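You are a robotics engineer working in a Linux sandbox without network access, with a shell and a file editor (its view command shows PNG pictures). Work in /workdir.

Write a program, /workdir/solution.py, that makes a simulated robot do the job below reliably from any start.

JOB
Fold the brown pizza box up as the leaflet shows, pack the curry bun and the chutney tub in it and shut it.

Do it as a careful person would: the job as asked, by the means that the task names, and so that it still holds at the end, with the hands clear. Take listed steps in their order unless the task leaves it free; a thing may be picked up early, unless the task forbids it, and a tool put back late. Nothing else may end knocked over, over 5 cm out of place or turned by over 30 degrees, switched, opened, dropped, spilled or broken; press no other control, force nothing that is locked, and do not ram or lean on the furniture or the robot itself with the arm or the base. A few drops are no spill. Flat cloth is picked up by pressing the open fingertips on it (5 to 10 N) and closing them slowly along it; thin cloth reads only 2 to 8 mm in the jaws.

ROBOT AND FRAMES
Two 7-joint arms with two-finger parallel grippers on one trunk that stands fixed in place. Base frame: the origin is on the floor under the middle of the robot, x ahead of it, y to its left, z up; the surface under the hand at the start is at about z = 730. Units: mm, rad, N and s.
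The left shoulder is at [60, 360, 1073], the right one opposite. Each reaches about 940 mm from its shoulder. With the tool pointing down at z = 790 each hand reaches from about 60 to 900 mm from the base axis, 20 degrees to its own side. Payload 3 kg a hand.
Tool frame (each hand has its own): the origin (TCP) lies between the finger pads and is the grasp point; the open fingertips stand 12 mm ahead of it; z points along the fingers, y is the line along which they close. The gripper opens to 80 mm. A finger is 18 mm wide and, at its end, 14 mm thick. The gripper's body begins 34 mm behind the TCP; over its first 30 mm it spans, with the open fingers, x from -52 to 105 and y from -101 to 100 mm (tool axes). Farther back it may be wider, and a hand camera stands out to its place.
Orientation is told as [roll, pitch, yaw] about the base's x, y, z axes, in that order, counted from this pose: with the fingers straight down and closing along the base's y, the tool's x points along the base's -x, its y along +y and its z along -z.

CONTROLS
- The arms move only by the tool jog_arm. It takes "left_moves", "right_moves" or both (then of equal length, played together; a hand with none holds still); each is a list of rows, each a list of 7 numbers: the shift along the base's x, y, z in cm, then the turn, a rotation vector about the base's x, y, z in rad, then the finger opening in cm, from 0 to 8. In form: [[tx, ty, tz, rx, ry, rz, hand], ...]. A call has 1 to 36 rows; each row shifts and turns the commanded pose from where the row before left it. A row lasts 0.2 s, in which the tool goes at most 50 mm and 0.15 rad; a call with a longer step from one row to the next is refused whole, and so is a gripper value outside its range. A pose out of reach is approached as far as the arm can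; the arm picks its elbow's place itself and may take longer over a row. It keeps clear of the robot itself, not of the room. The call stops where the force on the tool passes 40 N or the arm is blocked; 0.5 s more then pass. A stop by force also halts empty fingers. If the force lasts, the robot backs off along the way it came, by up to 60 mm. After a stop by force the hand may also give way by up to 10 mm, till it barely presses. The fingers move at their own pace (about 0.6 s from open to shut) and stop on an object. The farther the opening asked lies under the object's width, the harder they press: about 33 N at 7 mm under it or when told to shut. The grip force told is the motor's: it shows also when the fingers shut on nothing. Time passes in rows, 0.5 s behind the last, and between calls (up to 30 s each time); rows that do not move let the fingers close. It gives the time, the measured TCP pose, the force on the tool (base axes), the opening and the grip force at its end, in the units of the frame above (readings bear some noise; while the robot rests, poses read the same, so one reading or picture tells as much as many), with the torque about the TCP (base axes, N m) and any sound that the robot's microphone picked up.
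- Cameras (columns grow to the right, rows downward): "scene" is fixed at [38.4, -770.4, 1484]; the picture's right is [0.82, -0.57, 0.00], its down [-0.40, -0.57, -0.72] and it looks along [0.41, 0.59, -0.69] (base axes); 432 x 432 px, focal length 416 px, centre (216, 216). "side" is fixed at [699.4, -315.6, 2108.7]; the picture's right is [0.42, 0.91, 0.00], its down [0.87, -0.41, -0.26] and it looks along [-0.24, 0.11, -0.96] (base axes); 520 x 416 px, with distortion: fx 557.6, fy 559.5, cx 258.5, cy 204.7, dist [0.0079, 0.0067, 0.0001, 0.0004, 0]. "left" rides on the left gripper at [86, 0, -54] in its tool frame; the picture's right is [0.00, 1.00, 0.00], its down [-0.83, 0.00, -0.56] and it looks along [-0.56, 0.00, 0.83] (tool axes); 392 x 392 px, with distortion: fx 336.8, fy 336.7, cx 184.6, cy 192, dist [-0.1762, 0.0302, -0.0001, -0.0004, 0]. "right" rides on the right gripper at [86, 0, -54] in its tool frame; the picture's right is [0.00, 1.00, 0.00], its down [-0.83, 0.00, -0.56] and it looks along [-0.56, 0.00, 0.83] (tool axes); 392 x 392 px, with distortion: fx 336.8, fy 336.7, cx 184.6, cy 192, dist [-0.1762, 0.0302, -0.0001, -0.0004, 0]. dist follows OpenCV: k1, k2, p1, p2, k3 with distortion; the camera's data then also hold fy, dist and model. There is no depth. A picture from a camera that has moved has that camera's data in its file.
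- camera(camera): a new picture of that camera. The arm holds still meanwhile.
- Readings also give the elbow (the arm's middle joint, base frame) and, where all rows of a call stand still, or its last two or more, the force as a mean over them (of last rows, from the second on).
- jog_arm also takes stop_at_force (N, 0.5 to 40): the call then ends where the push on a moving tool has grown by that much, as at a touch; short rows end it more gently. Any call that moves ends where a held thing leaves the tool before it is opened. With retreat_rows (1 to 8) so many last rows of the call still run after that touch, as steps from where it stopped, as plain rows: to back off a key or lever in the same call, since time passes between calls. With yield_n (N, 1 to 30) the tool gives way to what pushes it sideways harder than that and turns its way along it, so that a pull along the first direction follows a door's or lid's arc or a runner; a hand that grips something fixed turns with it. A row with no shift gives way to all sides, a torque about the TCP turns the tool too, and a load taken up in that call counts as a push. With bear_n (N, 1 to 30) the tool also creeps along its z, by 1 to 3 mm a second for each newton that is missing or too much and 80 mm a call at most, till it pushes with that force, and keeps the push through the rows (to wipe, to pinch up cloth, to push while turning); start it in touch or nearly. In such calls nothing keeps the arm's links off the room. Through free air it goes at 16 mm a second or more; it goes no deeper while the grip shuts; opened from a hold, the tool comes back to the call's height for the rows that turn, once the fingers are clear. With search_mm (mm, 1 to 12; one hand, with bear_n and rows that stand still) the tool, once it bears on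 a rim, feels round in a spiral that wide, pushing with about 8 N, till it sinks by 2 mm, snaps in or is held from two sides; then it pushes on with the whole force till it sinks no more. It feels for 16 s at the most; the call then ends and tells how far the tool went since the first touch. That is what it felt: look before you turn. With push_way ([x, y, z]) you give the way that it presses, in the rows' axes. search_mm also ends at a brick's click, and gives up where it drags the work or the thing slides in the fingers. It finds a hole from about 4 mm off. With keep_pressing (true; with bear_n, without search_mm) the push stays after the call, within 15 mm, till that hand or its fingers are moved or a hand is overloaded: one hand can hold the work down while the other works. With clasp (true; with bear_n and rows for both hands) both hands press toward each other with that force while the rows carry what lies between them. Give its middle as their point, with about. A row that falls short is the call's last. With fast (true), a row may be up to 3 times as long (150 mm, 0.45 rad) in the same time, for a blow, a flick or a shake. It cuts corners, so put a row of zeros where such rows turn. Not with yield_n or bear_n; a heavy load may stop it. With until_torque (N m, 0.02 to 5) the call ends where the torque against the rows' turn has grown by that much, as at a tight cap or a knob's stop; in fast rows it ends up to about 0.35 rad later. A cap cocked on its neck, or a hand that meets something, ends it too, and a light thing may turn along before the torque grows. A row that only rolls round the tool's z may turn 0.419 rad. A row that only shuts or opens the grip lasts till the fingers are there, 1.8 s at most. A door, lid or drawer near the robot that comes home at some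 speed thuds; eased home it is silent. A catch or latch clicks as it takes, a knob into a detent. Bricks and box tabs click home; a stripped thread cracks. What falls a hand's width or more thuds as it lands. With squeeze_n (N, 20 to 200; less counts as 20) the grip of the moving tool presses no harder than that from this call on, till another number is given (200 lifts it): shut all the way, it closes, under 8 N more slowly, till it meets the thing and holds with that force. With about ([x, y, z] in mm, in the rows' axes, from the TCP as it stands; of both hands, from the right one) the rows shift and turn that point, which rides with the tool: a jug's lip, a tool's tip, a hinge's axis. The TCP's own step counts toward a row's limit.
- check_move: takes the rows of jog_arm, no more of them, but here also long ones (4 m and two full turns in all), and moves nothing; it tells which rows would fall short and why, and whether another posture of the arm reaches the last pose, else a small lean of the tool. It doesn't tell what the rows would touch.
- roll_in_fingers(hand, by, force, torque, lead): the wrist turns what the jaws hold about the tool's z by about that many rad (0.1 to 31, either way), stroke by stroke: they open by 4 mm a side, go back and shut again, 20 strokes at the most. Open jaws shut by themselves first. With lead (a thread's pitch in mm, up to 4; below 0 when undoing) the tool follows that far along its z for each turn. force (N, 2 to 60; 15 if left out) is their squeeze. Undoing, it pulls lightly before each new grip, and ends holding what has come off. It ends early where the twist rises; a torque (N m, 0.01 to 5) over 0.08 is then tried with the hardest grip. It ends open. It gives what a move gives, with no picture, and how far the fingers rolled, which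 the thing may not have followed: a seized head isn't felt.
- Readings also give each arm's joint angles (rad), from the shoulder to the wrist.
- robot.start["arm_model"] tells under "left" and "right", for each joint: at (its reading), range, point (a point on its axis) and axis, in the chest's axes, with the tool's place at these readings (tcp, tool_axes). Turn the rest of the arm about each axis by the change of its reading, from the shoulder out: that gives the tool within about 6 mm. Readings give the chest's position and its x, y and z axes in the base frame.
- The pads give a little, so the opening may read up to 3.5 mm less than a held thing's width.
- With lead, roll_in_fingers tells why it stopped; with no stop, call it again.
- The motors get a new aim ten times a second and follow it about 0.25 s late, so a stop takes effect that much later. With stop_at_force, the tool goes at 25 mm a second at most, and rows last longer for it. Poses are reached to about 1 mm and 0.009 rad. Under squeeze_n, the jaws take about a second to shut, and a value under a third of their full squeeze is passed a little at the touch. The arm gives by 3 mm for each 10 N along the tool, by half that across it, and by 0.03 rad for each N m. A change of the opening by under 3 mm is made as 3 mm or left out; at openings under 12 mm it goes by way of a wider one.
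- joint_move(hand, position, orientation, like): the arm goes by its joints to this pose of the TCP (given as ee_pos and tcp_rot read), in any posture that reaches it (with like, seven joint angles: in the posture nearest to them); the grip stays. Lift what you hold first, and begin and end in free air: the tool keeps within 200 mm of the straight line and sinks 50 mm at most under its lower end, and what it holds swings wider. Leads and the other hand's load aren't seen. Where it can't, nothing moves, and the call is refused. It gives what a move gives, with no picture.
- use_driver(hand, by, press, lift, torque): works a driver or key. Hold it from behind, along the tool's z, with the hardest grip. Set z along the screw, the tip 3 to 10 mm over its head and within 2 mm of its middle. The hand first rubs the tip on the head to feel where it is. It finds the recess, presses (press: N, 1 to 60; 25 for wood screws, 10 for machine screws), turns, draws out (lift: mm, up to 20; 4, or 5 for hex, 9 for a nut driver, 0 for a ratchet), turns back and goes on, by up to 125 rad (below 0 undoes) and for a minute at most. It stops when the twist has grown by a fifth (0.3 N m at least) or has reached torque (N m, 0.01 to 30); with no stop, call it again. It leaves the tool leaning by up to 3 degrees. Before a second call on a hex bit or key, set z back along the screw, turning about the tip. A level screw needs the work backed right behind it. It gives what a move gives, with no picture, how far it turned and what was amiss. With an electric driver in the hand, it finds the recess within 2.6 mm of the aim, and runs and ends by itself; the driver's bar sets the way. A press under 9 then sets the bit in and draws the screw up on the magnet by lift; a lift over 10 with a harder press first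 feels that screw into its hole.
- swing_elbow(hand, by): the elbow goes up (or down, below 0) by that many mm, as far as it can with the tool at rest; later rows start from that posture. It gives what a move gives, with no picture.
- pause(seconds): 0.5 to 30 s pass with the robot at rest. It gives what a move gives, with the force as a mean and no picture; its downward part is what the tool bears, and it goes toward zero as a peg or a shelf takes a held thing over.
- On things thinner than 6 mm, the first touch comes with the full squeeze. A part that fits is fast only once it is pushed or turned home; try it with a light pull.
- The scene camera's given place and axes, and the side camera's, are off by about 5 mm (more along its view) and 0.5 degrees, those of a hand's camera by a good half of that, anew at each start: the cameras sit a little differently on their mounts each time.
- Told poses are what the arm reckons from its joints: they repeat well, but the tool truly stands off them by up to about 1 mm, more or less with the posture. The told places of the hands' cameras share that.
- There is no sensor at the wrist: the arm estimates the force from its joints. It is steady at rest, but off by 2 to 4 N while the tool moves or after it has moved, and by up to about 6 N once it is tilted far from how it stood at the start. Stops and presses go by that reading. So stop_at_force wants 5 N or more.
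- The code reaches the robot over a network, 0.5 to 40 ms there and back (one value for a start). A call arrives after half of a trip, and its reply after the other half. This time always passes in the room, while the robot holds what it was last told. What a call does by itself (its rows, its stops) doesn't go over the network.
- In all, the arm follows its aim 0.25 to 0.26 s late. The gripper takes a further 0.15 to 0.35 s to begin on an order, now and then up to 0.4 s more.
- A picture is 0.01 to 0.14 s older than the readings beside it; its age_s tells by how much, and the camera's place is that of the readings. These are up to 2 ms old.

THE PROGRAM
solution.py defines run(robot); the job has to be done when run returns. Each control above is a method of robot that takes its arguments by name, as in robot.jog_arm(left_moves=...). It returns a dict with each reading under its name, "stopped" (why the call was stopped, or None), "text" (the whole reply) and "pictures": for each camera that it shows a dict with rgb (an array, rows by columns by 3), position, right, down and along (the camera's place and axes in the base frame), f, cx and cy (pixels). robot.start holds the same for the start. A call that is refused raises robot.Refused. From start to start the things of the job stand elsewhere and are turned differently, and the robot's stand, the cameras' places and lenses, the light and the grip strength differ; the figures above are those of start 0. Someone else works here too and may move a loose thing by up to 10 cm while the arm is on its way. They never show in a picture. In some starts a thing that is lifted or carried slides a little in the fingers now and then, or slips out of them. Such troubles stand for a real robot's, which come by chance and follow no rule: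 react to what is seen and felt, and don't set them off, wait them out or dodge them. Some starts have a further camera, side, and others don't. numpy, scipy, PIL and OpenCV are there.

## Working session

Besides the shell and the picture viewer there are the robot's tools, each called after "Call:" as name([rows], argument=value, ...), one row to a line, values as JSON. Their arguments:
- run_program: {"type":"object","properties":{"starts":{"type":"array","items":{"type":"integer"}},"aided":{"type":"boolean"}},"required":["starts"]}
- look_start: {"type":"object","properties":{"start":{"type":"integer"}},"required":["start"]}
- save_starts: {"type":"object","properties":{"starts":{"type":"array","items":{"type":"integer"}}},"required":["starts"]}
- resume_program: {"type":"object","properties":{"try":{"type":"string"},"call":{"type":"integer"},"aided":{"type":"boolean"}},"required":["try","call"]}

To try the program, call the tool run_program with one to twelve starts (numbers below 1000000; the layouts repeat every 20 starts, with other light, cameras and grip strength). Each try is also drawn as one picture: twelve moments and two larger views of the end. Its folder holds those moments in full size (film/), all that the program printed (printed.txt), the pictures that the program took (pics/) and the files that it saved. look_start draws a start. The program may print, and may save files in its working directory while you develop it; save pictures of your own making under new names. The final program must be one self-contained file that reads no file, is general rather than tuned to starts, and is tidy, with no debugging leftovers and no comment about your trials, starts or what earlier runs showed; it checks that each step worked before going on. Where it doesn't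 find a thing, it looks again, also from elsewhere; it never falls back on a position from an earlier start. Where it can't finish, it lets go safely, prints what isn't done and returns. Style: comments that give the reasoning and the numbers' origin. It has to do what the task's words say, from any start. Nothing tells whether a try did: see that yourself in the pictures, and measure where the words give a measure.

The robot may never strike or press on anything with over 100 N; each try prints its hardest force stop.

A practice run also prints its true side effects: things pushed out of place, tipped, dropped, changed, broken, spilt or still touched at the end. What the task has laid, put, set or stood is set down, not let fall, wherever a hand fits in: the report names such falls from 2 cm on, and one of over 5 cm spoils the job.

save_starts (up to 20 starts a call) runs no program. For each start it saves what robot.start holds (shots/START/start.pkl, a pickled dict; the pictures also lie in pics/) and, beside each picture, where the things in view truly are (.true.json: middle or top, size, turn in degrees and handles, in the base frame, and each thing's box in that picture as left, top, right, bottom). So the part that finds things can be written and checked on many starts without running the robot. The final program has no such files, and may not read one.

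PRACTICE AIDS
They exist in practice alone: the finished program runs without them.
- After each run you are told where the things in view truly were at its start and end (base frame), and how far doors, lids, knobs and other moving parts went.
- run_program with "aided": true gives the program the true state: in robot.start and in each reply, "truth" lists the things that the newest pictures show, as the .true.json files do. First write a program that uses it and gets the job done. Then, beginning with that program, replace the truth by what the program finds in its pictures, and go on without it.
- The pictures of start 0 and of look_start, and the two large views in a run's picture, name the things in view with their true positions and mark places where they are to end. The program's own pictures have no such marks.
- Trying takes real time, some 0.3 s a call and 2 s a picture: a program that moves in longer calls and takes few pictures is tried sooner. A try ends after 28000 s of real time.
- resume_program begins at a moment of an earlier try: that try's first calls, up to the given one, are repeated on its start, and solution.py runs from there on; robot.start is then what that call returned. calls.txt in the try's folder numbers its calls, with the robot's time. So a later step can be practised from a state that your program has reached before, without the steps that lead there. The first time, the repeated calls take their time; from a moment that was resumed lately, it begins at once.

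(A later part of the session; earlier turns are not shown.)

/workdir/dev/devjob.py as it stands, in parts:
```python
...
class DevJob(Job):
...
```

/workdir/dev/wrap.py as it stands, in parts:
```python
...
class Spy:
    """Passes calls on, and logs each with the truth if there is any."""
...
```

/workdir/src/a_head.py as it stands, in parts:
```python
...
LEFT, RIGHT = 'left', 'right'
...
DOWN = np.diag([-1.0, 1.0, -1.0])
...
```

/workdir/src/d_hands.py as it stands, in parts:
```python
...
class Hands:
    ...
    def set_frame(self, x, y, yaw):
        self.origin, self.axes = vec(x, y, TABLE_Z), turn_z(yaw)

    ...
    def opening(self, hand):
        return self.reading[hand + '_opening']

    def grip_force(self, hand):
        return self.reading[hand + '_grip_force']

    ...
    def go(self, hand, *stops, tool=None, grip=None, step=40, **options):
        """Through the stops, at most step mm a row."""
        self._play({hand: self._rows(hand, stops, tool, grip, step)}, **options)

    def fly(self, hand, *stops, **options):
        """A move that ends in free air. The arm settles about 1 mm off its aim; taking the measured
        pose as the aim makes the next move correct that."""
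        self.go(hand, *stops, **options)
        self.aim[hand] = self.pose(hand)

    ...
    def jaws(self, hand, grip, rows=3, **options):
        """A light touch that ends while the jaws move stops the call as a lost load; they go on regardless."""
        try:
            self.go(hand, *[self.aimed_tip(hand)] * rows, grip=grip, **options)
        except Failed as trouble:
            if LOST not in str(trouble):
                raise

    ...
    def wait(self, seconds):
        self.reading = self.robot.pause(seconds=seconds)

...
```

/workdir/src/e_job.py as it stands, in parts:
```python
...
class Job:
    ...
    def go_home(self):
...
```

```bash
cd /workdir; ./lg 094_start32 . 220 | sed -n '/== pack the curry/,/== pack the chut/p' | grep -v -E "go_home|take_posture|wait$"; ./lg 096_start84 . 240 | sed -n '/== lock the/,/== set the/p' | grep -v -E "go_home|take_posture|wait$" | tail -42
```

```text
== pack the curry bun t=670 elbows [array([ 178.,  360., 1377.]), array([  47., -432., 1391.])]
[359] search L(388.4 156.3 150.5) F(1 -1 1)
[361] hover L(20.6 0.5 85.1) F(-1 -0 1)
[363] take L(0.1 -0.3 49.8) F(1 0 -0)
[364] touch_down L(-0.2 -0.5 12.0) F(-1 -2 1) STOP stopped in row 18 (left hand): the force on the tool changed by as much as was asked; the commanded pose now l
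[365] take L(0.2 0.8 16.2) F(-0 -2 0)
[366] take L(0.3 0.8 16.2) F(-0 -2 0)
[367] take L(0.2 0.7 16.1) F(-1 -2 0) g45.6/2.6N bun<391 135 757 112/0> STOP stopped in row 3 (left hand): the held thing left the tool; the commanded pose is now the measured one
[372] carry L(0.2 0.9 70.6) F(-0 -0 -1)
!! pack the curry bun Failed('it has slipped out of the jaws')
[379] open_up L(0.4 1.0 70.5) F(-0 -0 -1)
[380] lift L(0.4 1.0 70.5) F(-0 -0 -1) R(-164.9 -515.2 199.9) F(1 3 2)
[381] lift L(0.6 40.8 120.4) F(0 -0 1) R(-164.7 -555.7 199.6) F(1 2 1)
[389] limit_swing R(480.4 -369.6 199.9) F(-1 3 2)
[390] find_again L(-0.4 150.7 240.0) F(-0 1 1) R(-0.1 -229.8 240.0) F(-0 3 1)
    fit 0.89 0.7s err(-0.2 -2.8 -0.3) fl 62/69
[393] search L(393.8 152.2 150.6) F(0 -0 1)
[395] hover L(19.4 0.8 84.7) F(-1 -2 1)
[397] take L(1.3 -1.5 50.3) F(0 1 0)
[398] touch_down L(0.4 -0.9 12.3) F(-0 -1 0) STOP stopped in row 17 (left hand): the force on the tool changed by as much as was asked; the commanded pose now l
[399] take L(1.2 -0.8 16.8) F(-1 -0 -1)
[400] take L(1.1 -0.7 16.7) F(-1 -0 -1) bun<392 131 757 111/0>
[401] take L(1.1 -0.7 17.0) F(-1 -0 0) g45.8/3.0N STOP stopped in row 3 (left hand): the held thing left the tool; the commanded pose is now the measured one
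[405] carry L(1.2 -0.2 71.0) F(-1 -1 -1) g47.7/1.2N bun<393 130 811 111/0>
[406] carry L(-24.5 -4.8 71.1) F(0 0 -0) g47.7/1.1N bun<422 -84 811 -2/0>
[407] carry L(-23.4 -5.3 12.7) F(2 -1 -1) g47.7/1.1N bun<423 -84 753 -2/0>
[408] carry L(-23.7 -5.6 8.2) F(2 -1 0) g47.7/1.6N bun<422 -84 748 -2/0>
[409] pack L(-23.7 -5.6 8.3) F(1 -1 1)
[410] pack L(-24.5 -4.3 89.9) F(1 0 -1)
[411] pack L(-0.4 30.8 149.5) F(0 -1 1)
    fit 0.82 0.6s err(-0.7 -2.0 -0.3)
== pack the chutney tub t=756 elbows [array([ 104.,  164., 1330.]), array([  42., -451., 1386.])]
[165] tuck_inner_wall R(86.9 -66.2 9.7) F(5 -0 2) g2.6/33.3N
[166] unpinch R(85.9 -64.9 9.0) F(1 2 -2) Lfe=96 box<441 -212 731 1/0>
[167] unpinch R(69.7 -65.1 51.7) F(3 1 -2) Lfe=90 Rfe=122
[168] pinch_side R(-90.0 -65.0 13.8) F(-0 3 0)
[169] pinch_side R(-85.8 -64.5 9.4) F(1 1 -2)
[170] pinch_side R(-86.1 -64.4 9.4) F(0 2 -2) g2.6/33.1N Rs=90 Rfe=90 wt=69 iw=10
[171] tuck_inner_wall L(0.2 77.3 8.6) F(1 -2 4) g30.3/1.0N wt=98 iw=55
[172] unpinch R(-85.8 -64.5 9.3) F(0 2 0) fw=88 wt=92 box<440 -208 731 1/0>
[173] unpinch R(-87.4 -64.9 12.7) F(2 1 -2) iw=60 STOP stopped in row 1 (left hand): the held thing left the tool; the commanded pose is now the measured one
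!! lock the inner wall Failed('stopped in row 1 (left hand): the held thing left the tool; the commanded pose is now the measured one')
[174] open_up L(0.0 80.1 6.9) F(1 -0 -0) Ls=83 Rs=83 Lfe=87 Rfe=87 fw=76 wt=64 iw=36 box<440 -205 731 1/0>
[175] lift L(-0.1 80.4 60.3) F(0 -0 -2) R(-87.5 -65.0 59.9) F(2 1 0) Ls=71 Rs=70 Lfe=75 Rfe=74 fw=56 wt=53 iw=30
[176] lift L(0.4 180.1 119.8) F(2 -2 -3) R(-71.7 -166.2 120.4) F(2 1 -2)
[185] find_again L(0.4 151.0 239.7) F(0 -0 -0) R(-0.3 -230.9 240.5) F(1 -1 -0)
    fit 0.79 0.5s err(-0.4 -1.3 0.0) Lbe 79/72 Rbe 96/75 iw 57/30
[188] pinch_side R(91.1 -65.3 13.6) F(0 1 -1)
[189] pinch_side R(86.3 -65.3 8.5) F(1 0 -2)
[190] pinch_side R(86.3 -65.1 8.5) F(0 0 -2) g2.6/32.6N Ls=90 Lfe=87 fw=54
[191] tuck_inner_wall R(86.4 -65.1 8.3) F(-3 -2 16) g2.6/32.5N
[192] tuck_inner_wall L(-1.8 204.3 47.1) F(0 1 -0) R(86.7 -64.9 8.3) F(-3 -1 17) g2.6/33.1N
[193] tuck_inner_wall L(1.5 88.8 54.2) F(2 6 2) R(88.5 -67.9 8.3) F(2 -7 15) g2.6/33.1N Rs=75 Lfe=95 Rfe=118 fw=91 iw=25 box<440 -210 731 2/0>
[194] tuck_inner_wall R(86.9 -67.8 8.4) F(4 -6 -2) g2.6/33.0N box<438 -209 731 2/0>
[195] unpinch R(86.0 -65.0 8.5) F(1 1 -1) Ls=87 Lfe=90 box<439 -211 731 2/0>
[196] unpinch R(69.3 -65.1 51.0) F(2 2 -0) iw=28
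[197] pinch_side R(-89.5 -65.0 14.6) F(2 1 -0)
[198] pinch_side R(-86.7 -65.0 8.5) F(2 3 -2) ELBOW -623
[199] pinch_side R(-86.7 -64.8 8.7) F(2 3 -1) g2.6/32.5N Ls=82 Rs=90 Rfe=89 fw=82 wt=58 iw=34 box<439 -213 731 1/0>
[200] tuck_inner_wall L(1.4 78.0 11.3) F(0 -6 7) g30.7/2.3N Ls=90 fw=88 wt=96 iw=62
[201] unpinch R(-86.5 -64.9 8.5) F(1 1 0) wt=93 iw=58 box<438 -203 732 1/0>
[202] unpinch R(-70.2 -65.0 51.4) F(-1 3 -1)
[203] tuck_inner_wall R(0.5 -149.8 90.9) F(1 1 1)
[204] seat_tabs L(1.3 85.5 8.4) F(1 -2 1) g8.9/32.6N wt=71 iw=109 box<438 -208 732 1/0>
[205] seat_tabs L(1.4 85.5 8.4) F(0 0 4) g9.2/20.4N
[206] press L(1.5 85.3 8.2) F(-3 4 17) g9.2/20.2N
[207] press L(1.7 85.3 7.3) F(-3 5 21) g9.2/20.4N wt=79 iw=101
[208] press L(2.1 85.0 3.8) F(-1 4 22) g9.2/20.2N | heard: click, click
[209] seat_tabs L(3.1 85.8 4.0) F(0 -1 0) g9.2/20.4N
[210] seat_tabs L(2.7 85.9 5.1) F(0 -1 2) iw=99
[214] seat_tabs L(1.1 86.1 65.3) F(1 -0 -1)
[215] look_from L(1.6 170.3 171.5) F(1 1 -1) R(-1.5 -130.1 169.7) F(1 2 -1)
    fit 0.82 1.6s err(-0.8 -0.6 -0.1) Ls 85/89 Rs 86/89 Lbe 80/72 Rbe 97/74 fw 91/89
== set the back ears t=397 elbows [array([ 254.,  339., 1335.]), array([  90., -581., 1312.])]
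```

```bash
cd /workdir; ./lg 096_start57 . 240 | sed -n '/== lock the/,/== set the/p' | grep -v -E "go_home|take_posture|wait$"; ./sm 096 | grep -E "^---|!!|STOP|SHORT" | cut -c1-330 | sed -E 's/\[[0-9]+\] touch_down STOP[^;]*;//g; s/\[[0-9]+\] seat_tabs[^;]*click[^;]*;//g' | grep -v -E "^== pack the chut|^== pack the curry" | cut -c1-260
```

```text
== lock the inner wall t=288 elbows [array([ 252.,  333., 1336.]), array([ 258., -540., 1261.])]
[164] release R(-2.4 -61.9 7.9) F(0 0 -1)
[165] rise R(-2.3 -62.1 74.8) F(-1 -0 -1)
[166] pinch_side R(90.1 -64.7 14.6) F(-0 2 0)
[167] pinch_side R(86.7 -65.5 8.6) F(-1 1 0) Lbe=73
[168] pinch_side R(86.8 -65.4 8.7) F(-1 1 0) g2.8/23.2N Ls=90 Lfe=87 Rfe=68 fw=51
[169] tuck_inner_wall R(87.0 -65.3 8.5) F(-5 -1 19) g2.8/22.9N
[170] tuck_inner_wall L(0.4 204.1 47.8) F(-1 0 0) R(87.2 -65.1 8.4) F(-3 0 18) g2.8/23.1N
[171] tuck_inner_wall L(1.0 88.8 54.7) F(-3 8 7) R(87.5 -65.2 8.4) F(-2 -0 18) g2.8/23.4N Rs=75 Lfe=96 Rfe=121 fw=91 wt=62 iw=14
[172] tuck_inner_wall L(1.1 87.7 54.4) F(-3 6 6) R(87.1 -66.3 8.6) F(1 -3 -0) g2.8/23.6N
[173] unpinch R(86.0 -65.4 8.5) F(1 0 -1) Lfe=90
[174] unpinch R(70.3 -65.4 51.0) F(-0 -1 -1) box<441 -209 731 0/0>
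[175] pinch_side R(-90.4 -65.1 14.7) F(-0 1 -1)
[176] pinch_side R(-86.2 -65.1 8.7) F(-0 0 0)
[177] pinch_side R(-86.0 -65.1 8.8) F(-1 1 -1) g2.8/23.0N Rs=90 Rfe=90 wt=67 iw=11
[178] tuck_inner_wall L(0.6 78.4 10.1) F(0 -2 4) g30.4/1.0N wt=98 iw=54
[179] unpinch R(-86.0 -64.9 8.7) F(-1 1 -1) box<441 -204 731 1/0>
[180] unpinch R(-70.1 -65.4 52.3) F(-2 2 -2) iw=52
[181] tuck_inner_wall R(0.1 -150.4 89.4) F(-1 -0 -0)
[182] seat_tabs L(1.1 85.3 8.4) F(0 2 3) g19.2/18.0N wt=80 iw=85
!! lock the inner wall Failed('the two walls do not come together')
[183] open_up L(0.9 85.0 8.5) F(-0 1 1) Ls=82 Rs=82 Lfe=86 Rfe=86 fw=71 wt=55 iw=47 box<441 -197 731 1/0>
[184] lift L(1.4 85.6 59.4) F(0 1 1) R(-0.3 -148.8 89.5) F(-1 -1 -0) Ls=71 Rs=71 Lfe=75 Rfe=75 fw=56 wt=51 iw=40
[185] lift L(1.7 185.4 120.5) F(0 -1 -1) R(0.0 -199.4 119.9) F(-1 1 -1)
[193] find_again L(-0.4 150.1 240.1) F(0 1 1) R(0.7 -228.8 239.4) F(0 -1 -0)
    fit 0.78 0.5s err(-1.0 0.4 0.0) Lbe 89/73 fw 45/56 iw 53/40
[196] pinch_side R(89.4 -66.9 14.7) F(1 1 1) leaf<752 -274 863 -82/0>
[197] pinch_side R(86.6 -64.7 9.3) F(-0 1 -1)
[198] pinch_side R(86.6 -64.8 9.3) F(-1 1 -1) g2.8/23.1N Ls=90 Lfe=87 fw=53
[199] tuck_inner_wall R(86.8 -64.7 9.0) F(-5 -1 18) g2.8/23.3N
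[200] tuck_inner_wall L(-0.5 205.7 47.1) F(1 1 0) R(87.1 -64.5 9.0) F(-5 -1 18) g2.8/23.0N
[201] tuck_inner_wall L(0.5 88.6 53.8) F(0 8 4) R(89.5 -68.3 8.5) F(2 -9 16) g2.8/22.5N Rs=75 Lfe=94 Rfe=118 fw=91 iw=27 box<442 -204 731 2/0>
[202] tuck_inner_wall L(0.6 87.7 53.7) F(-2 7 5) R(87.8 -68.1 8.6) F(2 -8 -1) g2.8/23.4N box<440 -204 731 2/0>
[203] unpinch R(86.9 -65.4 8.7) F(0 0 -0) Ls=87 Lfe=90 iw=32
[204] unpinch R(69.8 -65.0 52.0) F(-0 0 -0)
[205] pinch_side R(-89.8 -64.6 14.5) F(-0 1 -0) Ls=84 fw=88 iw=36
[206] pinch_side R(-86.6 -65.3 8.6) F(-2 -0 -1)
[207] pinch_side R(-86.6 -65.1 8.7) F(-1 1 -1) g2.8/22.8N Ls=81 Rs=90 Rfe=89 fw=82 iw=44 box<440 -207 732 1/0>
[208] tuck_inner_wall L(0.3 78.7 9.4) F(-1 -2 5) g31.0/2.0N Ls=89 fw=88 wt=87 iw=75
[209] unpinch R(-86.2 -65.2 8.5) F(-2 1 -1) wt=81 iw=69 box<440 -196 732 1/0>
[210] unpinch R(-69.7 -65.3 51.7) F(-2 1 -2)
[211] tuck_inner_wall R(-0.4 -149.7 90.6) F(-0 1 0)
[212] seat_tabs L(0.5 85.1 7.5) F(0 0 -0) g9.0/23.4N wt=72 iw=108 box<440 -201 733 1/0>
[213] seat_tabs L(0.5 85.1 7.5) F(0 0 -0) g9.0/23.1N
[214] press L(0.9 84.5 5.5) F(-4 6 16) g9.0/22.9N
[215] press L(1.0 84.4 5.0) F(-5 7 24) g9.2/22.7N wt=76 iw=104
[216] press L(1.1 84.5 4.0) F(-5 9 27) g9.2/23.4N wt=80 iw=101 | heard: click, click
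[217] seat_tabs L(2.2 85.1 4.4) F(0 2 0) g9.2/23.1N
[218] seat_tabs L(2.1 85.1 4.4) F(0 2 -0)
[222] seat_tabs L(0.3 85.3 64.9) F(-0 1 1)
[223] look_from L(0.4 170.1 170.7) F(0 0 -0) R(0.0 -130.0 169.7) F(-0 0 -0)
    fit 0.89 1.7s err(0.7 1.4 0.3) Ls 86/89 Rs 86/89 Lbe 90/73 fw 89/90
== set the back ears t=403 elbows [array([ 252.,  343., 1337.]), array([  96., -578., 1313.])]
--- 096_start49
--- 096_start52
--- 096_start57
== lock the inner wall t=288;!! lock the inner wall Failed('the two walls do not come together');[216] press g9.2/23.4N wt=80 iw=101 | heard: click, click
--- 096_start61
== raise back wall and lid t=562;[319] raise_lid lid=-1 STOP row 1 (left hand): F 40 N ;!! raise back wall and lid Failed('row 1 (left hand): F 40 N 
--- 096_start65
--- 096_start70
--- 096_start71
--- 096_start74
--- 096_start79
--- 096_start83
--- 096_start84
== lock the inner wall t=284;[173] unpinch iw=60 STOP row 1 (left hand): the held thing left the tool; the commanded pose is now ;!! lock the inner wall Failed('row 1 (left hand): the held thing left the tool; the commanded pose i;[208] press g9.2/20.2N | hear
--- 096_start95
```

```bash
cd /workdir; ./lg 095_start46 . 200 | sed -n '/== lock the/,/== set the/p' | grep -B6 -A1 "!!"; for d in runs/09[4-6]_start*; do echo -n "$(basename $d | cut -c7-): "; ./lg $(basename $d) "seat_tabs" 200 | head -1 | sed -E 's/^\[[0-9]+\] seat_tabs L//; s/box<.*//' | tr '\n' ' '; echo; done | paste - - | cut -c1-200; grep -n -A3 "^181 " runs/096_start57/calls.txt
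```

```text
[176] pinch_side R(-86.1 -65.3 8.9) F(-4 -2 1) g2.8/24.6N Ls=85 Rs=90 Rfe=90 wt=43 box<486 -195 731 1/0>
[177] tuck_inner_wall L(0.5 77.3 9.6) F(-0 -3 4) g30.0/1.2N Ls=90 fw=88 wt=97 iw=58
[178] unpinch R(-86.0 -65.2 9.0) F(-2 -1 1) iw=54 box<486 -189 731 1/0>
[179] unpinch R(-69.6 -65.1 52.2) F(-2 -1 -1)
[180] tuck_inner_wall R(-0.3 -150.4 90.2) F(-2 0 1)
[181] seat_tabs L(1.6 84.4 9.0) F(-1 1 3) g16.8/16.0N wt=76 iw=92
!! lock the inner wall Failed('the two walls do not come together')
[182] open_up L(1.1 84.8 8.1) F(-0 -1 2) Ls=81 Rs=81 Lfe=85 Rfe=85 fw=67 wt=53 iw=51 box<487 -182 731 1/0>
art32: (0.9 85.6 7.9) F(-0 -1 0) g9.1/21.0N wt=71 iw=109  	art36: 
art43: 	art44: (0.8 84.2 8.1) F(2 -2 3) g8.9/38.2N wt=72 iw=108  
art45: (0.2 84.3 6.3) F(-0 -0 -0) g8.8/42.1N wt=71 iw=109  	art47: (-0.0 85.1 6.9) F(1 -0 0) g9.0/40.2N fw=90 wt=72 iw=108  
art50: (0.3 85.6 7.3) F(-1 0 4) g9.0/36.0N wt=71 iw=109  	art51: (1.0 85.1 8.7) F(1 -2 2) g9.0/34.2N wt=72 iw=109  
art53: (0.8 85.7 7.5) F(0 1 -1) g8.7/41.7N wt=72 iw=109  	art55: (0.2 85.8 6.6) F(2 -0 -4) g9.0/32.0N wt=71 iw=109  
art59: (1.0 85.4 6.6) F(0 0 -1) g9.0/37.7N wt=72 iw=109  	art78: (-0.9 85.5 7.6) F(1 2 1) g8.9/41.7N wt=71 iw=109  
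art41: (0.0 85.4 8.4) F(-1 1 2) g9.0/31.3N wt=71 iw=109  	art42: (0.6 85.1 7.3) F(-1 -1 0) g9.2/20.7N wt=71 iw=109  
art46: (1.6 84.4 9.0) F(-1 1 3) g16.8/16.0N wt=76 iw=92 	art48: (1.4 84.7 8.7) F(-3 2 9) g9.0/34.2N wt=72 iw=108  
art54: (0.9 83.7 10.3) F(0 -2 6) Rs=68  	art56: (1.2 84.8 7.0) F(1 1 0) g9.0/39.1N wt=72 iw=108  
art60: (0.9 85.0 7.2) F(2 -1 -1) g9.0/35.0N wt=72 iw=108  	art63: 
art64: (0.5 85.4 7.1) F(2 1 1) fw=18  	art67: (-0.5 85.0 8.0) F(1 -1 2) g9.2/30.2N wt=72 iw=108  
art75: (0.1 85.2 7.9) F(0 -1 1) fw=19 	art98: (-0.0 84.2 7.9) F(-1 -2 1) g8.8/43.4N wt=71 iw=109  
art49: (0.1 85.3 8.8) F(-0 3 6) g8.8/42.4N wt=71 iw=109  	art52: (0.8 85.6 6.4) F(-1 0 0) g9.0/38.9N wt=72 iw=109  
art57: (1.1 85.3 8.4) F(0 2 3) g19.2/18.0N wt=80 iw=85 	art61: (-0.7 84.8 6.5) F(1 0 -1) g9.0/29.8N wt=72 iw=109  
art65: (0.6 84.9 8.0) F(1 0 4) g9.0/38.5N wt=72 iw=108  	art70: (-0.3 85.2 10.1) F(-4 3 5) g8.8/36.8N wt=72 iw=108  
art71: (0.5 85.2 8.0) F(0 -1 3) g9.1/24.1N wt=71 iw=109  	art74: (1.1 84.7 8.4) F(-1 1 6) g9.0/39.4N wt=71 iw=109  
art79: (0.9 86.2 7.4) F(1 -0 -0) g9.0/34.9N wt=72 iw=109  	art83: (1.0 85.1 7.1) F(2 0 -2) g9.1/25.0N fw=90 iw=108  
art84: (1.3 85.5 8.4) F(1 -2 1) g8.9/32.6N wt=71 iw=109  	art95: (0.1 84.9 9.8) F(0 -0 3) g9.1/29.1N wt=72 iw=109  
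181:181 326.2 s jog_arm
182-182 328.7 s jog_arm
183-183 330.6 s jog_arm
184-184 331.7 s jog_arm
```

```bash
cd /workdir; cat > tmp/probe_j.py <<'EOF'

def run(robot):
    spy = Spy(robot); job = DevJob(spy); spy.hands = H = job.hands; spy.fits = []
    def true_bun(r): return [t for t in r['truth'] if t['name'] == 'curry bun'][0]
    bun = true_bun(robot.start)
    out = open('jaws.txt', 'w', buffering=1)
    def say(tag): print('%s %.1f/%.1f' % (tag, H.opening(LEFT), H.grip_force(LEFT)), end=' ', file=out)
    def move(*stops, **o):
        try: H.go(LEFT, *stops, **o)
        except Failed as e: print('STOP', str(e)[28:60], end=' ', file=out)
    job.go_home(); H.set_frame(0, 0, 0)
    H.fly(LEFT, (*bun['centre'][:2], 150), grip=72)
    yaw = (bun['yaw'] + 90 + 135) % 180 - 135
    H.set_frame(*bun['centre'][:2], yaw)
    H.fly(LEFT, (0, 0, 85), tool=DOWN, grip=72); robot.camera(camera='left')
    H.fly(LEFT, (0, 0, 50)); H.go(LEFT, (0, 0, 16.5), step=5)
    for w in (48.4,) * 8 + (51, 50.3, 49.6, 49) * 2:
        H.jaws(LEFT, 56, squeeze_n=20); H.jaws(LEFT, w); say('%.1f:' % w)
        for _ in range(5):
            before = H.opening(LEFT); H.wait(1); say('w')
            if abs(H.opening(LEFT) - before) < 0.5 and abs(before - w) < 2.2: break
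        H.grip[LEFT] = H.opening(LEFT)
        move((0, 0, 28), step=10); say('up'); print('z', true_bun(H.reading)['centre'][2], end=' ', file=out)
        move((0, 20, 28), (0, 0, 28), (0, 20, 28), (0, 0, 28), step=20); say('shake'); print('z', true_bun(H.reading)['centre'][2], end=' ', file=out)
        H.wait(2); say('w'); print('z', true_bun(H.reading)['centre'][2], file=out)
        move((0, 0, 16.5), step=3)
    H.jaws(LEFT, 62); H.go(LEFT, (0, 0, 90))
EOF
./mk extra=tmp/probe_j.py
```

```text
(no output)
```

Call:
run_program(starts=[61,53,57], aided=true)

```text
start 61: the program ran to its end; ended at 204 s after 131 calls; force stops 0; side effects: none; picture: runs/098_start61/film.png
truly, at the start (base frame, mm): brown pizza box middle [466.0, -11.0, 731.0], turned 147.0 degrees; curry bun middle [594.0, 299.0, 757.0], turned -68.0 degrees; brown pizza box inside top [465.0, -12.0, 733.0], turned 147.0 degrees; chutney tub middle [492.0, 258.0, 756.0], turned -68.0 degrees; brown pizza box left side middle [557.0, -70.0, 731.0], turned to 0.0 degrees (shut 90.0, open 0.0); brown pizza box left back ear middle [496.0, -164.0, 731.0], turned to 0.0 degrees (shut 90.0, open 0.0); pizza box leaflet middle [742.0, -170.0, 863.0], turned -90.0 degrees; brown pizza box left front ear middle [619.0, 27.0, 731.0], turned to -0.0 degrees (shut 90.0, open 0.0); brown pizza box back wall middle [405.0, -106.0, 731.0], turned to -0.0 degrees (shut 90.0, open 0.0); brown pizza box front wall middle [528.0, 84.0, 731.0], turned to -0.0 degrees (shut 90.0, open 0.0); brown pizza box wall top middle [541.0, 105.0, 731.0], turned to -0.0 degrees (shut 90.0, open 0.0); brown pizza box inner wall middle [554.0, 126.0, 731.0], turned to 0.0 degrees (shut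 90.0, open 0.0); brown pizza box left lid wing middle [427.0, -253.0, 731.0], turned to 0.0 degrees (shut 90.0, open 0.0); brown pizza box right side middle [375.0, 48.0, 731.0], turned to 0.0 degrees (shut 90.0, open 0.0); brown pizza box lid middle [346.0, -197.0, 731.0], turned to -0.0 degrees (shut 90.0, open 0.0); brown pizza box right back ear middle [314.0, -47.0, 731.0], turned to 0.0 degrees (shut 90.0, open 0.0)
truly, at the end (base frame, mm): brown pizza box middle [466.0, -11.0, 731.0], turned 147.0 degrees; curry bun middle [597.0, 300.0, 757.0], turned -61.0 degrees; brown pizza box inside top [465.0, -12.0, 733.0], turned 147.0 degrees; chutney tub middle [492.0, 258.0, 756.0], turned -68.0 degrees; serving board middle [557.0, 284.0, 736.0], turned -68.0 degrees; brown pizza box inner wall middle [554.0, 126.0, 731.0], turned to 0.0 degrees (shut 90.0, open 0.0); brown pizza box wall top middle [541.0, 105.0, 731.0], turned to -0.0 degrees (shut 90.0, open 0.0); brown pizza box right front ear middle [438.0, 145.0, 731.0], turned to -0.0 degrees (shut 90.0, open 0.0); brown pizza box front wall middle [528.0, 84.0, 731.0], turned to -0.0 degrees (shut 90.0, open 0.0); brown pizza box left lid wing middle [427.0, -253.0, 731.0], turned to 0.0 degrees (shut 90.0, open 0.0); brown pizza box left front ear middle [619.0, 27.0, 731.0], turned to -0.0 degrees (shut 90.0, open 0.0); brown pizza box left back ear middle [496.0, -164.0, 731.0], turned to 0.0 degrees (shut 90.0, open 0.0); brown pizza box lid flap middle [290.0, -284.0, 731.0], turned to 0.0 degrees (shut 90.0, open 0.0); brown pizza box lid middle [346.0, -197.0, 731.0], turned to -0.0 degrees (shut 90.0, open 0.0); brown pizza box back wall middle [405.0, -106.0, 731.0], turned to -0.0 degrees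 (shut 90.0, open 0.0); brown pizza box right side middle [375.0, 48.0, 731.0], turned to 0.0 degrees (shut 90.0, open 0.0)
truly, parts that move: brown pizza box left side turns from 90 (shut) to 0 (open) degrees: 0 at the start, 0 to 0 on the way, 0 at the end; brown pizza box left back ear turns from 90 (shut) to 0 (open) degrees: 0 at the start, 0 to 0 on the way, 0 at the end; brown pizza box left front ear turns from 90 (shut) to 0 (open) degrees: -0 at the start, -0 to -0 on the way, -0 at the end; brown pizza box back wall turns from 90 (shut) to 0 (open) degrees: -0 at the start, -0 to -0 on the way, -0 at the end; brown pizza box front wall turns from 90 (shut) to 0 (open) degrees: -0 at the start, -0 to -0 on the way, -0 at the end; brown pizza box wall top turns from 90 (shut) to 0 (open) degrees: -0 at the start, -0 to -0 on the way, -0 at the end; brown pizza box inner wall turns from 90 (shut) to 0 (open) degrees: 0 at the start, 0 to 0 on the way, 0 at the end; brown pizza box left lid wing turns from 90 (shut) to 0 (open) degrees: 0 at the start, 0 to 0 on the way, 0 at the end

start 53: the program ran to its end; ended at 211 s after 129 calls; force stops 0; side effects: none; picture: runs/098_start53/film.png
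truly, at the start (base frame, mm): brown pizza box middle [510.0, -41.0, 731.0], turned 143.0 degrees; curry bun middle [637.0, 252.0, 757.0], turned -70.0 degrees; brown pizza box inside top [509.0, -42.0, 733.0], turned 143.0 degrees; chutney tub middle [533.0, 215.0, 756.0], turned -70.0 degrees; serving board middle [599.0, 238.0, 736.0], turned -70.0 degrees; brown pizza box left side middle [596.0, -106.0, 731.0], turned to 0.0 degrees (shut 90.0, open 0.0); pizza box leaflet middle [807.0, -156.0, 863.0], turned -87.0 degrees; brown pizza box left back ear middle [527.0, -196.0, 731.0], turned to 0.0 degrees (shut 90.0, open 0.0); brown pizza box left front ear middle [666.0, -15.0, 731.0], turned to -0.0 degrees (shut 90.0, open 0.0); brown pizza box back wall middle [441.0, -131.0, 731.0], turned to -0.0 degrees (shut 90.0, open 0.0); brown pizza box front wall middle [579.0, 49.0, 731.0], turned to -0.0 degrees (shut 90.0, open 0.0); brown pizza box wall top middle [594.0, 69.0, 731.0], turned to -0.0 degrees (shut 90.0, open 0.0); brown pizza box right front ear middle [494.0, 116.0, 731.0], turned to 0.0 degrees (shut 90.0, open 0.0); brown pizza box inner wall middle [609.0, 88.0, 731.0], turned to 0.0 degrees (shut 90.0, open 0.0); brown pizza box right side middle [424.0, 25.0, 731.0], turned to 0.0 degrees (shut 90.0, open 0.0); brown pizza box left lid wing middle [452.0, -279.0, 731.0], turned to 0.0 degrees (shut 90.0, open 0.0)
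truly, at the end (base frame, mm): brown pizza box middle [510.0, -41.0, 731.0], turned 143.0 degrees; curry bun middle [638.0, 252.0, 757.0], turned -77.0 degrees; brown pizza box inside top [509.0, -42.0, 733.0], turned 143.0 degrees; chutney tub middle [533.0, 215.0, 756.0], turned -71.0 degrees; serving board middle [599.0, 238.0, 736.0], turned -71.0 degrees; brown pizza box inner wall middle [609.0, 88.0, 731.0], turned to 0.0 degrees (shut 90.0, open 0.0); brown pizza box wall top middle [594.0, 69.0, 731.0], turned to -0.0 degrees (shut 90.0, open 0.0); brown pizza box right front ear middle [494.0, 116.0, 731.0], turned to 0.0 degrees (shut 90.0, open 0.0); brown pizza box left lid wing middle [452.0, -279.0, 731.0], turned to 0.0 degrees (shut 90.0, open 0.0); brown pizza box front wall middle [579.0, 49.0, 731.0], turned to -0.0 degrees (shut 90.0, open 0.0); brown pizza box left back ear middle [527.0, -196.0, 731.0], turned to 0.0 degrees (shut 90.0, open 0.0); brown pizza box lid flap middle [313.0, -299.0, 731.0], turned to 0.0 degrees (shut 90.0, open 0.0); brown pizza box lid middle [375.0, -216.0, 731.0], turned to -0.0 degrees (shut 90.0, open 0.0); brown pizza box left front ear middle [666.0, -15.0, 731.0], turned to -0.0 degrees (shut 90.0, open 0.0); brown pizza box back wall middle [441.0, -131.0, 731.0], turned to -0.0 degrees (shut 90.0, open 0.0); brown pizza box right side middle [424.0, 25.0, 731.0], turned to 0.0 degrees (shut 90.0, open 0.0)
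truly, parts that move: brown pizza box left side turns from 90 (shut) to 0 (open) degrees: 0 at the start, 0 to 0 on the way, 0 at the end; brown pizza box left back ear turns from 90 (shut) to 0 (open) degrees: 0 at the start, 0 to 0 on the way, 0 at the end; brown pizza box left front ear turns from 90 (shut) to 0 (open) degrees: -0 at the start, -0 to -0 on the way, -0 at the end; brown pizza box back wall turns from 90 (shut) to 0 (open) degrees: -0 at the start, -0 to -0 on the way, -0 at the end; brown pizza box front wall turns from 90 (shut) to 0 (open) degrees: -0 at the start, -0 to -0 on the way, -0 at the end; brown pizza box wall top turns from 90 (shut) to 0 (open) degrees: -0 at the start, -0 to -0 on the way, -0 at the end; brown pizza box right front ear turns from 90 (shut) to 0 (open) degrees: 0 at the start, 0 to 0 on the way, 0 at the end; brown pizza box inner wall turns from 90 (shut) to 0 (open) degrees: 0 at the start, 0 to 0 on the way, 0 at the end

start 57: the program ran to its end; ended at 198 s after 133 calls; force stops 0; side effects: none; picture: runs/098_start57/film.png
truly, at the start (base frame, mm): brown pizza box middle [453.0, -222.0, 731.0], turned -169.0 degrees; curry bun middle [526.0, 108.0, 757.0], turned 145.0 degrees; brown pizza box inside top [453.0, -223.0, 733.0], turned -169.0 degrees; chutney tub middle [590.0, 198.0, 756.0], turned 145.0 degrees; serving board middle [549.0, 141.0, 736.0], turned 145.0 degrees; pizza box leaflet middle [752.0, -274.0, 863.0], turned -82.0 degrees; brown pizza box left back ear middle [580.0, -312.0, 731.0], turned to 0.0 degrees (shut 90.0, open 0.0); brown pizza box left side middle [559.0, -202.0, 731.0], turned to 0.0 degrees (shut 90.0, open 0.0); brown pizza box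 back wall middle [474.0, -333.0, 731.0], turned to -0.0 degrees (shut 90.0, open 0.0); brown pizza box left lid wing middle [592.0, -424.0, 731.0], turned to 0.0 degrees (shut 90.0, open 0.0); brown pizza box left front ear middle [537.0, -88.0, 731.0], turned to -0.0 degrees (shut 90.0, open 0.0); brown pizza box lid middle [494.0, -439.0, 731.0], turned to 0.0 degrees (shut 90.0, open 0.0); brown pizza box front wall middle [432.0, -111.0, 731.0], turned to -0.0 degrees (shut 90.0, open 0.0); brown pizza box right back ear middle [368.0, -353.0, 731.0], turned to 0.0 degrees (shut 90.0, open 0.0); brown pizza box right side middle [347.0, -242.0, 731.0], turned to 0.0 degrees (shut 90.0, open 0.0); brown pizza box wall top middle [427.0, -86.0, 731.0], turned to -0.0 degrees (shut 90.0, open 0.0)
truly, at the end (base frame, mm): brown pizza box middle [453.0, -222.0, 731.0], turned -169.0 degrees; curry bun middle [526.0, 108.0, 757.0], turned 153.0 degrees; brown pizza box inside top [453.0, -223.0, 733.0], turned -169.0 degrees; chutney tub middle [590.0, 198.0, 756.0], turned 145.0 degrees; serving board middle [549.0, 141.0, 736.0], turned 145.0 degrees; brown pizza box back wall middle [474.0, -333.0, 731.0], turned to -0.0 degrees (shut 90.0, open 0.0); brown pizza box left front ear middle [537.0, -88.0, 731.0], turned to -0.0 degrees (shut 90.0, open 0.0); brown pizza box lid middle [494.0, -439.0, 731.0], turned to 0.0 degrees (shut 90.0, open 0.0); brown pizza box inner wall middle [422.0, -62.0, 731.0], turned to 0.0 degrees (shut 90.0, open 0.0); brown pizza box right back ear middle [368.0, -353.0, 731.0], turned to 0.0 degrees (shut 90.0, open 0.0); brown pizza box wall top middle [427.0, -86.0, 731.0], turned to -0.0 degrees (shut 90.0, open 0.0); brown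 pizza box left back ear middle [580.0, -312.0, 731.0], turned to 0.0 degrees (shut 90.0, open 0.0); brown pizza box right lid wing middle [398.0, -460.0, 731.0], turned to 0.0 degrees (shut 90.0, open 0.0); brown pizza box left lid wing middle [592.0, -424.0, 731.0], turned to 0.0 degrees (shut 90.0, open 0.0); brown pizza box front wall middle [432.0, -111.0, 731.0], turned to -0.0 degrees (shut 90.0, open 0.0); brown pizza box lid flap middle [514.0, -541.0, 731.0], turned to 0.0 degrees (shut 90.0, open 0.0)
truly, parts that move: brown pizza box left back ear turns from 90 (shut) to 0 (open) degrees: 0 at the start, 0 to 0 on the way, 0 at the end; brown pizza box left side turns from 90 (shut) to 0 (open) degrees: 0 at the start, 0 to 0 on the way, 0 at the end; brown pizza box back wall turns from 90 (shut) to 0 (open) degrees: -0 at the start, -0 to -0 on the way, -0 at the end; brown pizza box left lid wing turns from 90 (shut) to 0 (open) degrees: 0 at the start, 0 to 0 on the way, 0 at the end; brown pizza box left front ear turns from 90 (shut) to 0 (open) degrees: -0 at the start, -0 to -0 on the way, -0 at the end; brown pizza box lid turns from 90 (shut) to 0 (open) degrees: 0 at the start, 0 to 0 on the way, 0 at the end; brown pizza box front wall turns from 90 (shut) to 0 (open) degrees: -0 at the start, -0 to -0 on the way, -0 at the end; brown pizza box right back ear turns from 90 (shut) to 0 (open) degrees: 0 at the start, 0 to 0 on the way, 0 at the end
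```

```bash
cd /workdir; for s in 61 53 57; do echo == $s; sed 's/STOP[^.]*tool;/LOST/g' runs/098_start$s/jaws.txt | cut -c1-170; done
```

```text
== 61
48.4: 42.1/9.2 w 48.2/1.5 w 48.2/0.8 up 48.2/0.6 z 768.0 shake 48.2/0.9 z 768.0 w 48.2/1.0 z 768.0
48.4: 48.6/1.0 w 48.6/0.7 up 48.6/0.4 z 769.0 shake 48.6/1.3 z 769.0 w 48.6/1.0 z 769.0
48.4: 41.4/7.2 w 49.0/1.0 w 49.0/0.8 up 49.0/0.8 z 769.0 shake 49.0/0.6 z 768.0 w 49.0/0.9 z 768.0
48.4: 48.2/6.5 w 48.2/0.8 up 48.2/0.4 z 769.0 shake 48.2/0.5 z 768.0 w 48.2/1.0 z 768.0
48.4: 41.4/8.5 w 48.6/0.8 w 48.6/0.5 up 48.6/1.1 z 768.0 shake 48.6/0.7 z 768.0 w 48.6/0.0 z 768.0
48.4: 48.6/1.0 w 48.6/0.6 up 48.6/1.5 z 768.0 shake 48.6/0.8 z 768.0 w 48.6/0.8 z 768.0
48.4: 47.2/1.4 w 47.2/1.7 up 47.2/1.2 z 768.0 shake 47.2/0.9 z 768.0 w 47.2/1.4 z 768.0
48.4: 48.2/0.4 w 48.2/0.7 up 48.2/0.6 z 769.0 shake 48.2/0.7 z 768.0 w 48.2/0.6 z 768.0
51.0: 51.5/0.0 w 51.5/0.0 up 51.5/0.2 z 757.0 shake 51.5/0.1 z 757.0 w 51.5/0.0 z 757.0
50.3: 50.4/0.3 w 50.4/0.5 up 50.4/0.1 z 757.0 shake 50.4/0.0 z 757.0 w 50.4/0.1 z 757.0
49.6: 49.7/0.5 w 49.7/0.3 up 49.7/0.6 z 768.0 shake 49.7/0.1 z 769.0 w 49.7/0.3 z 769.0
49.0: 49.0/0.6 w 49.0/0.0 up 49.0/0.6 z 768.0 shake 49.0/0.3 z 769.0 w 49.0/0.6 z 769.0
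51.0: 50.8/0.1 w 50.8/0.1 up 50.8/0.0 z 757.0 shake 50.8/0.4 z 757.0 w 50.8/0.0 z 757.0
50.3: 50.8/0.0 w 50.8/0.1 up 50.8/0.1 z 757.0 shake 50.8/0.2 z 757.0 w 50.8/0.0 z 757.0
49.6: 50.8/0.0 w 50.8/0.1 up 50.8/0.1 z 757.0 shake 50.8/0.1 z 757.0 w 50.8/0.0 z 757.0
49.0: 49.0/0.2 w 49.0/0.4 up 49.0/0.3 z 768.0 shake 49.0/0.1 z 769.0 w 49.0/0.5 z 768.0
== 53
48.4: 47.5/1.1 w 47.5/1.7 up 49.4/0.0 z 757.0 shake 46.7/0.5 z 757.0 w 46.7/0.6 z 757.0
48.4: 48.3/0.4 w 48.3/1.3 up 47.9/0.1 z 757.0 shake 47.9/0.3 z 757.0 w 47.9/0.5 z 757.0
48.4: 48.6/1.0 w 48.6/1.0 up 48.6/1.5 z 762.0 shake 48.6/1.4 z 762.0 w 48.6/1.4 z 762.0
48.4: 47.9/1.0 w 47.9/1.7 up 47.9/1.8 z 768.0 shake 47.9/2.0 z 768.0 w 47.9/1.2 z 768.0
48.4: 48.3/1.2 w 48.3/1.1 up 48.3/1.6 z 769.0 shake 48.3/0.6 z 768.0 w 48.3/1.2 z 768.0
48.4: 48.6/1.8 w 48.6/1.3 LOST  up 48.6/1.4 z 761.0 shake 48.6/1.0 z 768.0 w 48.6/0.9 z 768.0
48.4: 47.9/1.3 w 47.9/1.0 up 47.9/1.3 z 768.0 shake 47.9/1.2 z 768.0 w 47.9/1.3 z 768.0
48.4: 47.9/1.0 w 47.9/1.5 up 47.9/1.5 z 769.0 shake 47.9/1.4 z 768.0 w 47.9/1.8 z 769.0
51.0: 50.9/0.4 w 50.9/0.0 up 50.9/0.8 z 765.0 shake 50.9/0.2 z 757.0 w 50.9/0.0 z 757.0
50.3: 52.1/0.0 w 52.1/0.0 up 52.1/0.0 z 757.0 shake 52.1/0.1 z 757.0 w 52.1/0.0 z 757.0
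49.6: 49.0/0.9 w 49.0/0.5 up 49.0/0.9 z 769.0 shake 49.0/0.5 z 768.0 w 49.0/1.1 z 768.0
49.0: 41.4/8.7 w 49.0/0.7 w 49.0/0.5 up 49.0/0.6 z 768.0 shake 49.0/0.6 z 768.0 w 49.0/1.0 z 768.0
51.0: 50.9/0.6 w 50.9/0.3 up 50.9/0.1 z 757.0 shake 50.9/0.1 z 757.0 w 50.9/0.1 z 757.0
50.3: 49.4/0.8 w 49.4/0.8 up 49.4/0.6 z 768.0 shake 49.4/0.5 z 768.0 w 49.4/1.0 z 768.0
49.6: 49.8/0.7 w 49.8/0.3 up 49.8/0.3 z 769.0 shake 49.4/0.9 z 768.0 w 49.8/0.1 z 769.0
49.0: 48.6/0.8 w 48.6/0.7 up 48.6/0.7 z 768.0 shake 48.6/1.3 z 768.0 w 48.6/0.5 z 768.0
== 57
48.4: 48.4/1.2 w 48.4/1.3 up 48.4/1.0 z 767.0 shake 48.4/1.6 z 768.0 w 48.4/1.3 z 768.0
48.4: 46.2/16.7 w 48.4/1.1 w 48.4/0.9 up 48.4/1.5 z 768.0 shake 48.4/0.8 z 769.0 w 48.4/1.1 z 768.0
48.4: 42.0/7.2 w 48.4/1.1 w 48.4/1.4 up 48.4/0.9 z 768.0 shake 48.4/1.2 z 768.0 w 48.4/1.4 z 768.0
48.4: 48.8/1.0 w 48.8/1.0 up 48.8/1.2 z 769.0 shake 48.8/1.0 z 769.0 w 48.8/0.7 z 769.0
48.4: 42.0/6.9 w 48.4/0.9 w 48.2/0.6 up 48.8/0.0 z 757.0 shake 48.8/0.2 z 757.0 w 48.8/0.0 z 757.0
48.4: 48.6/0.8 w 48.6/1.6 up 48.6/1.1 z 769.0 shake 48.6/1.0 z 769.0 w 48.6/1.4 z 769.0
48.4: 42.4/8.5 w 48.8/1.0 w 48.8/1.4 up 48.8/1.3 z 768.0 shake 48.8/0.4 z 769.0 w 48.8/1.3 z 768.0
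48.4: 42.2/7.5 w 48.8/0.6 w 48.8/1.6 up 48.8/1.0 z 768.0 shake 48.8/1.5 z 768.0 w 48.8/1.6 z 768.0
51.0: 50.8/0.4 w 50.8/0.2 up 50.8/0.7 z 764.0 shake 50.8/0.2 z 757.0 w 50.8/0.1 z 757.0
50.3: 50.2/0.0 w 50.2/0.5 up 50.2/1.2 z 766.0 shake 50.0/0.0 z 757.0 w 50.0/0.1 z 757.0
49.6: 49.8/1.3 w 49.8/1.0 up 49.8/0.7 z 768.0 shake 49.8/0.7 z 769.0 w 49.8/0.6 z 769.0
49.0: 49.2/0.8 w 49.2/0.6 LOST  up 49.2/1.1 z 761.0 shake 49.2/0.5 z 768.0 w 49.2/0.6 z 768.0
51.0: 52.0/0.0 w 52.0/0.0 up 52.0/0.0 z 757.0 shake 52.0/0.1 z 757.0 w 52.0/0.1 z 757.0
50.3: 50.2/0.1 w 50.2/0.4 up 50.2/0.5 z 767.0 shake 50.2/0.6 z 767.0 w 50.2/0.8 z 767.0
49.6: 49.8/0.6 w 49.8/0.3 LOST  up 49.6/0.7 z 761.0 shake 49.6/0.4 z 768.0 w 49.6/1.0 z 768.0
49.0: 49.2/1.1 w 49.2/0.2 up 49.2/0.3 z 768.0 shake 49.2/0.6 z 768.0 w 49.2/0.9 z 768.0
```

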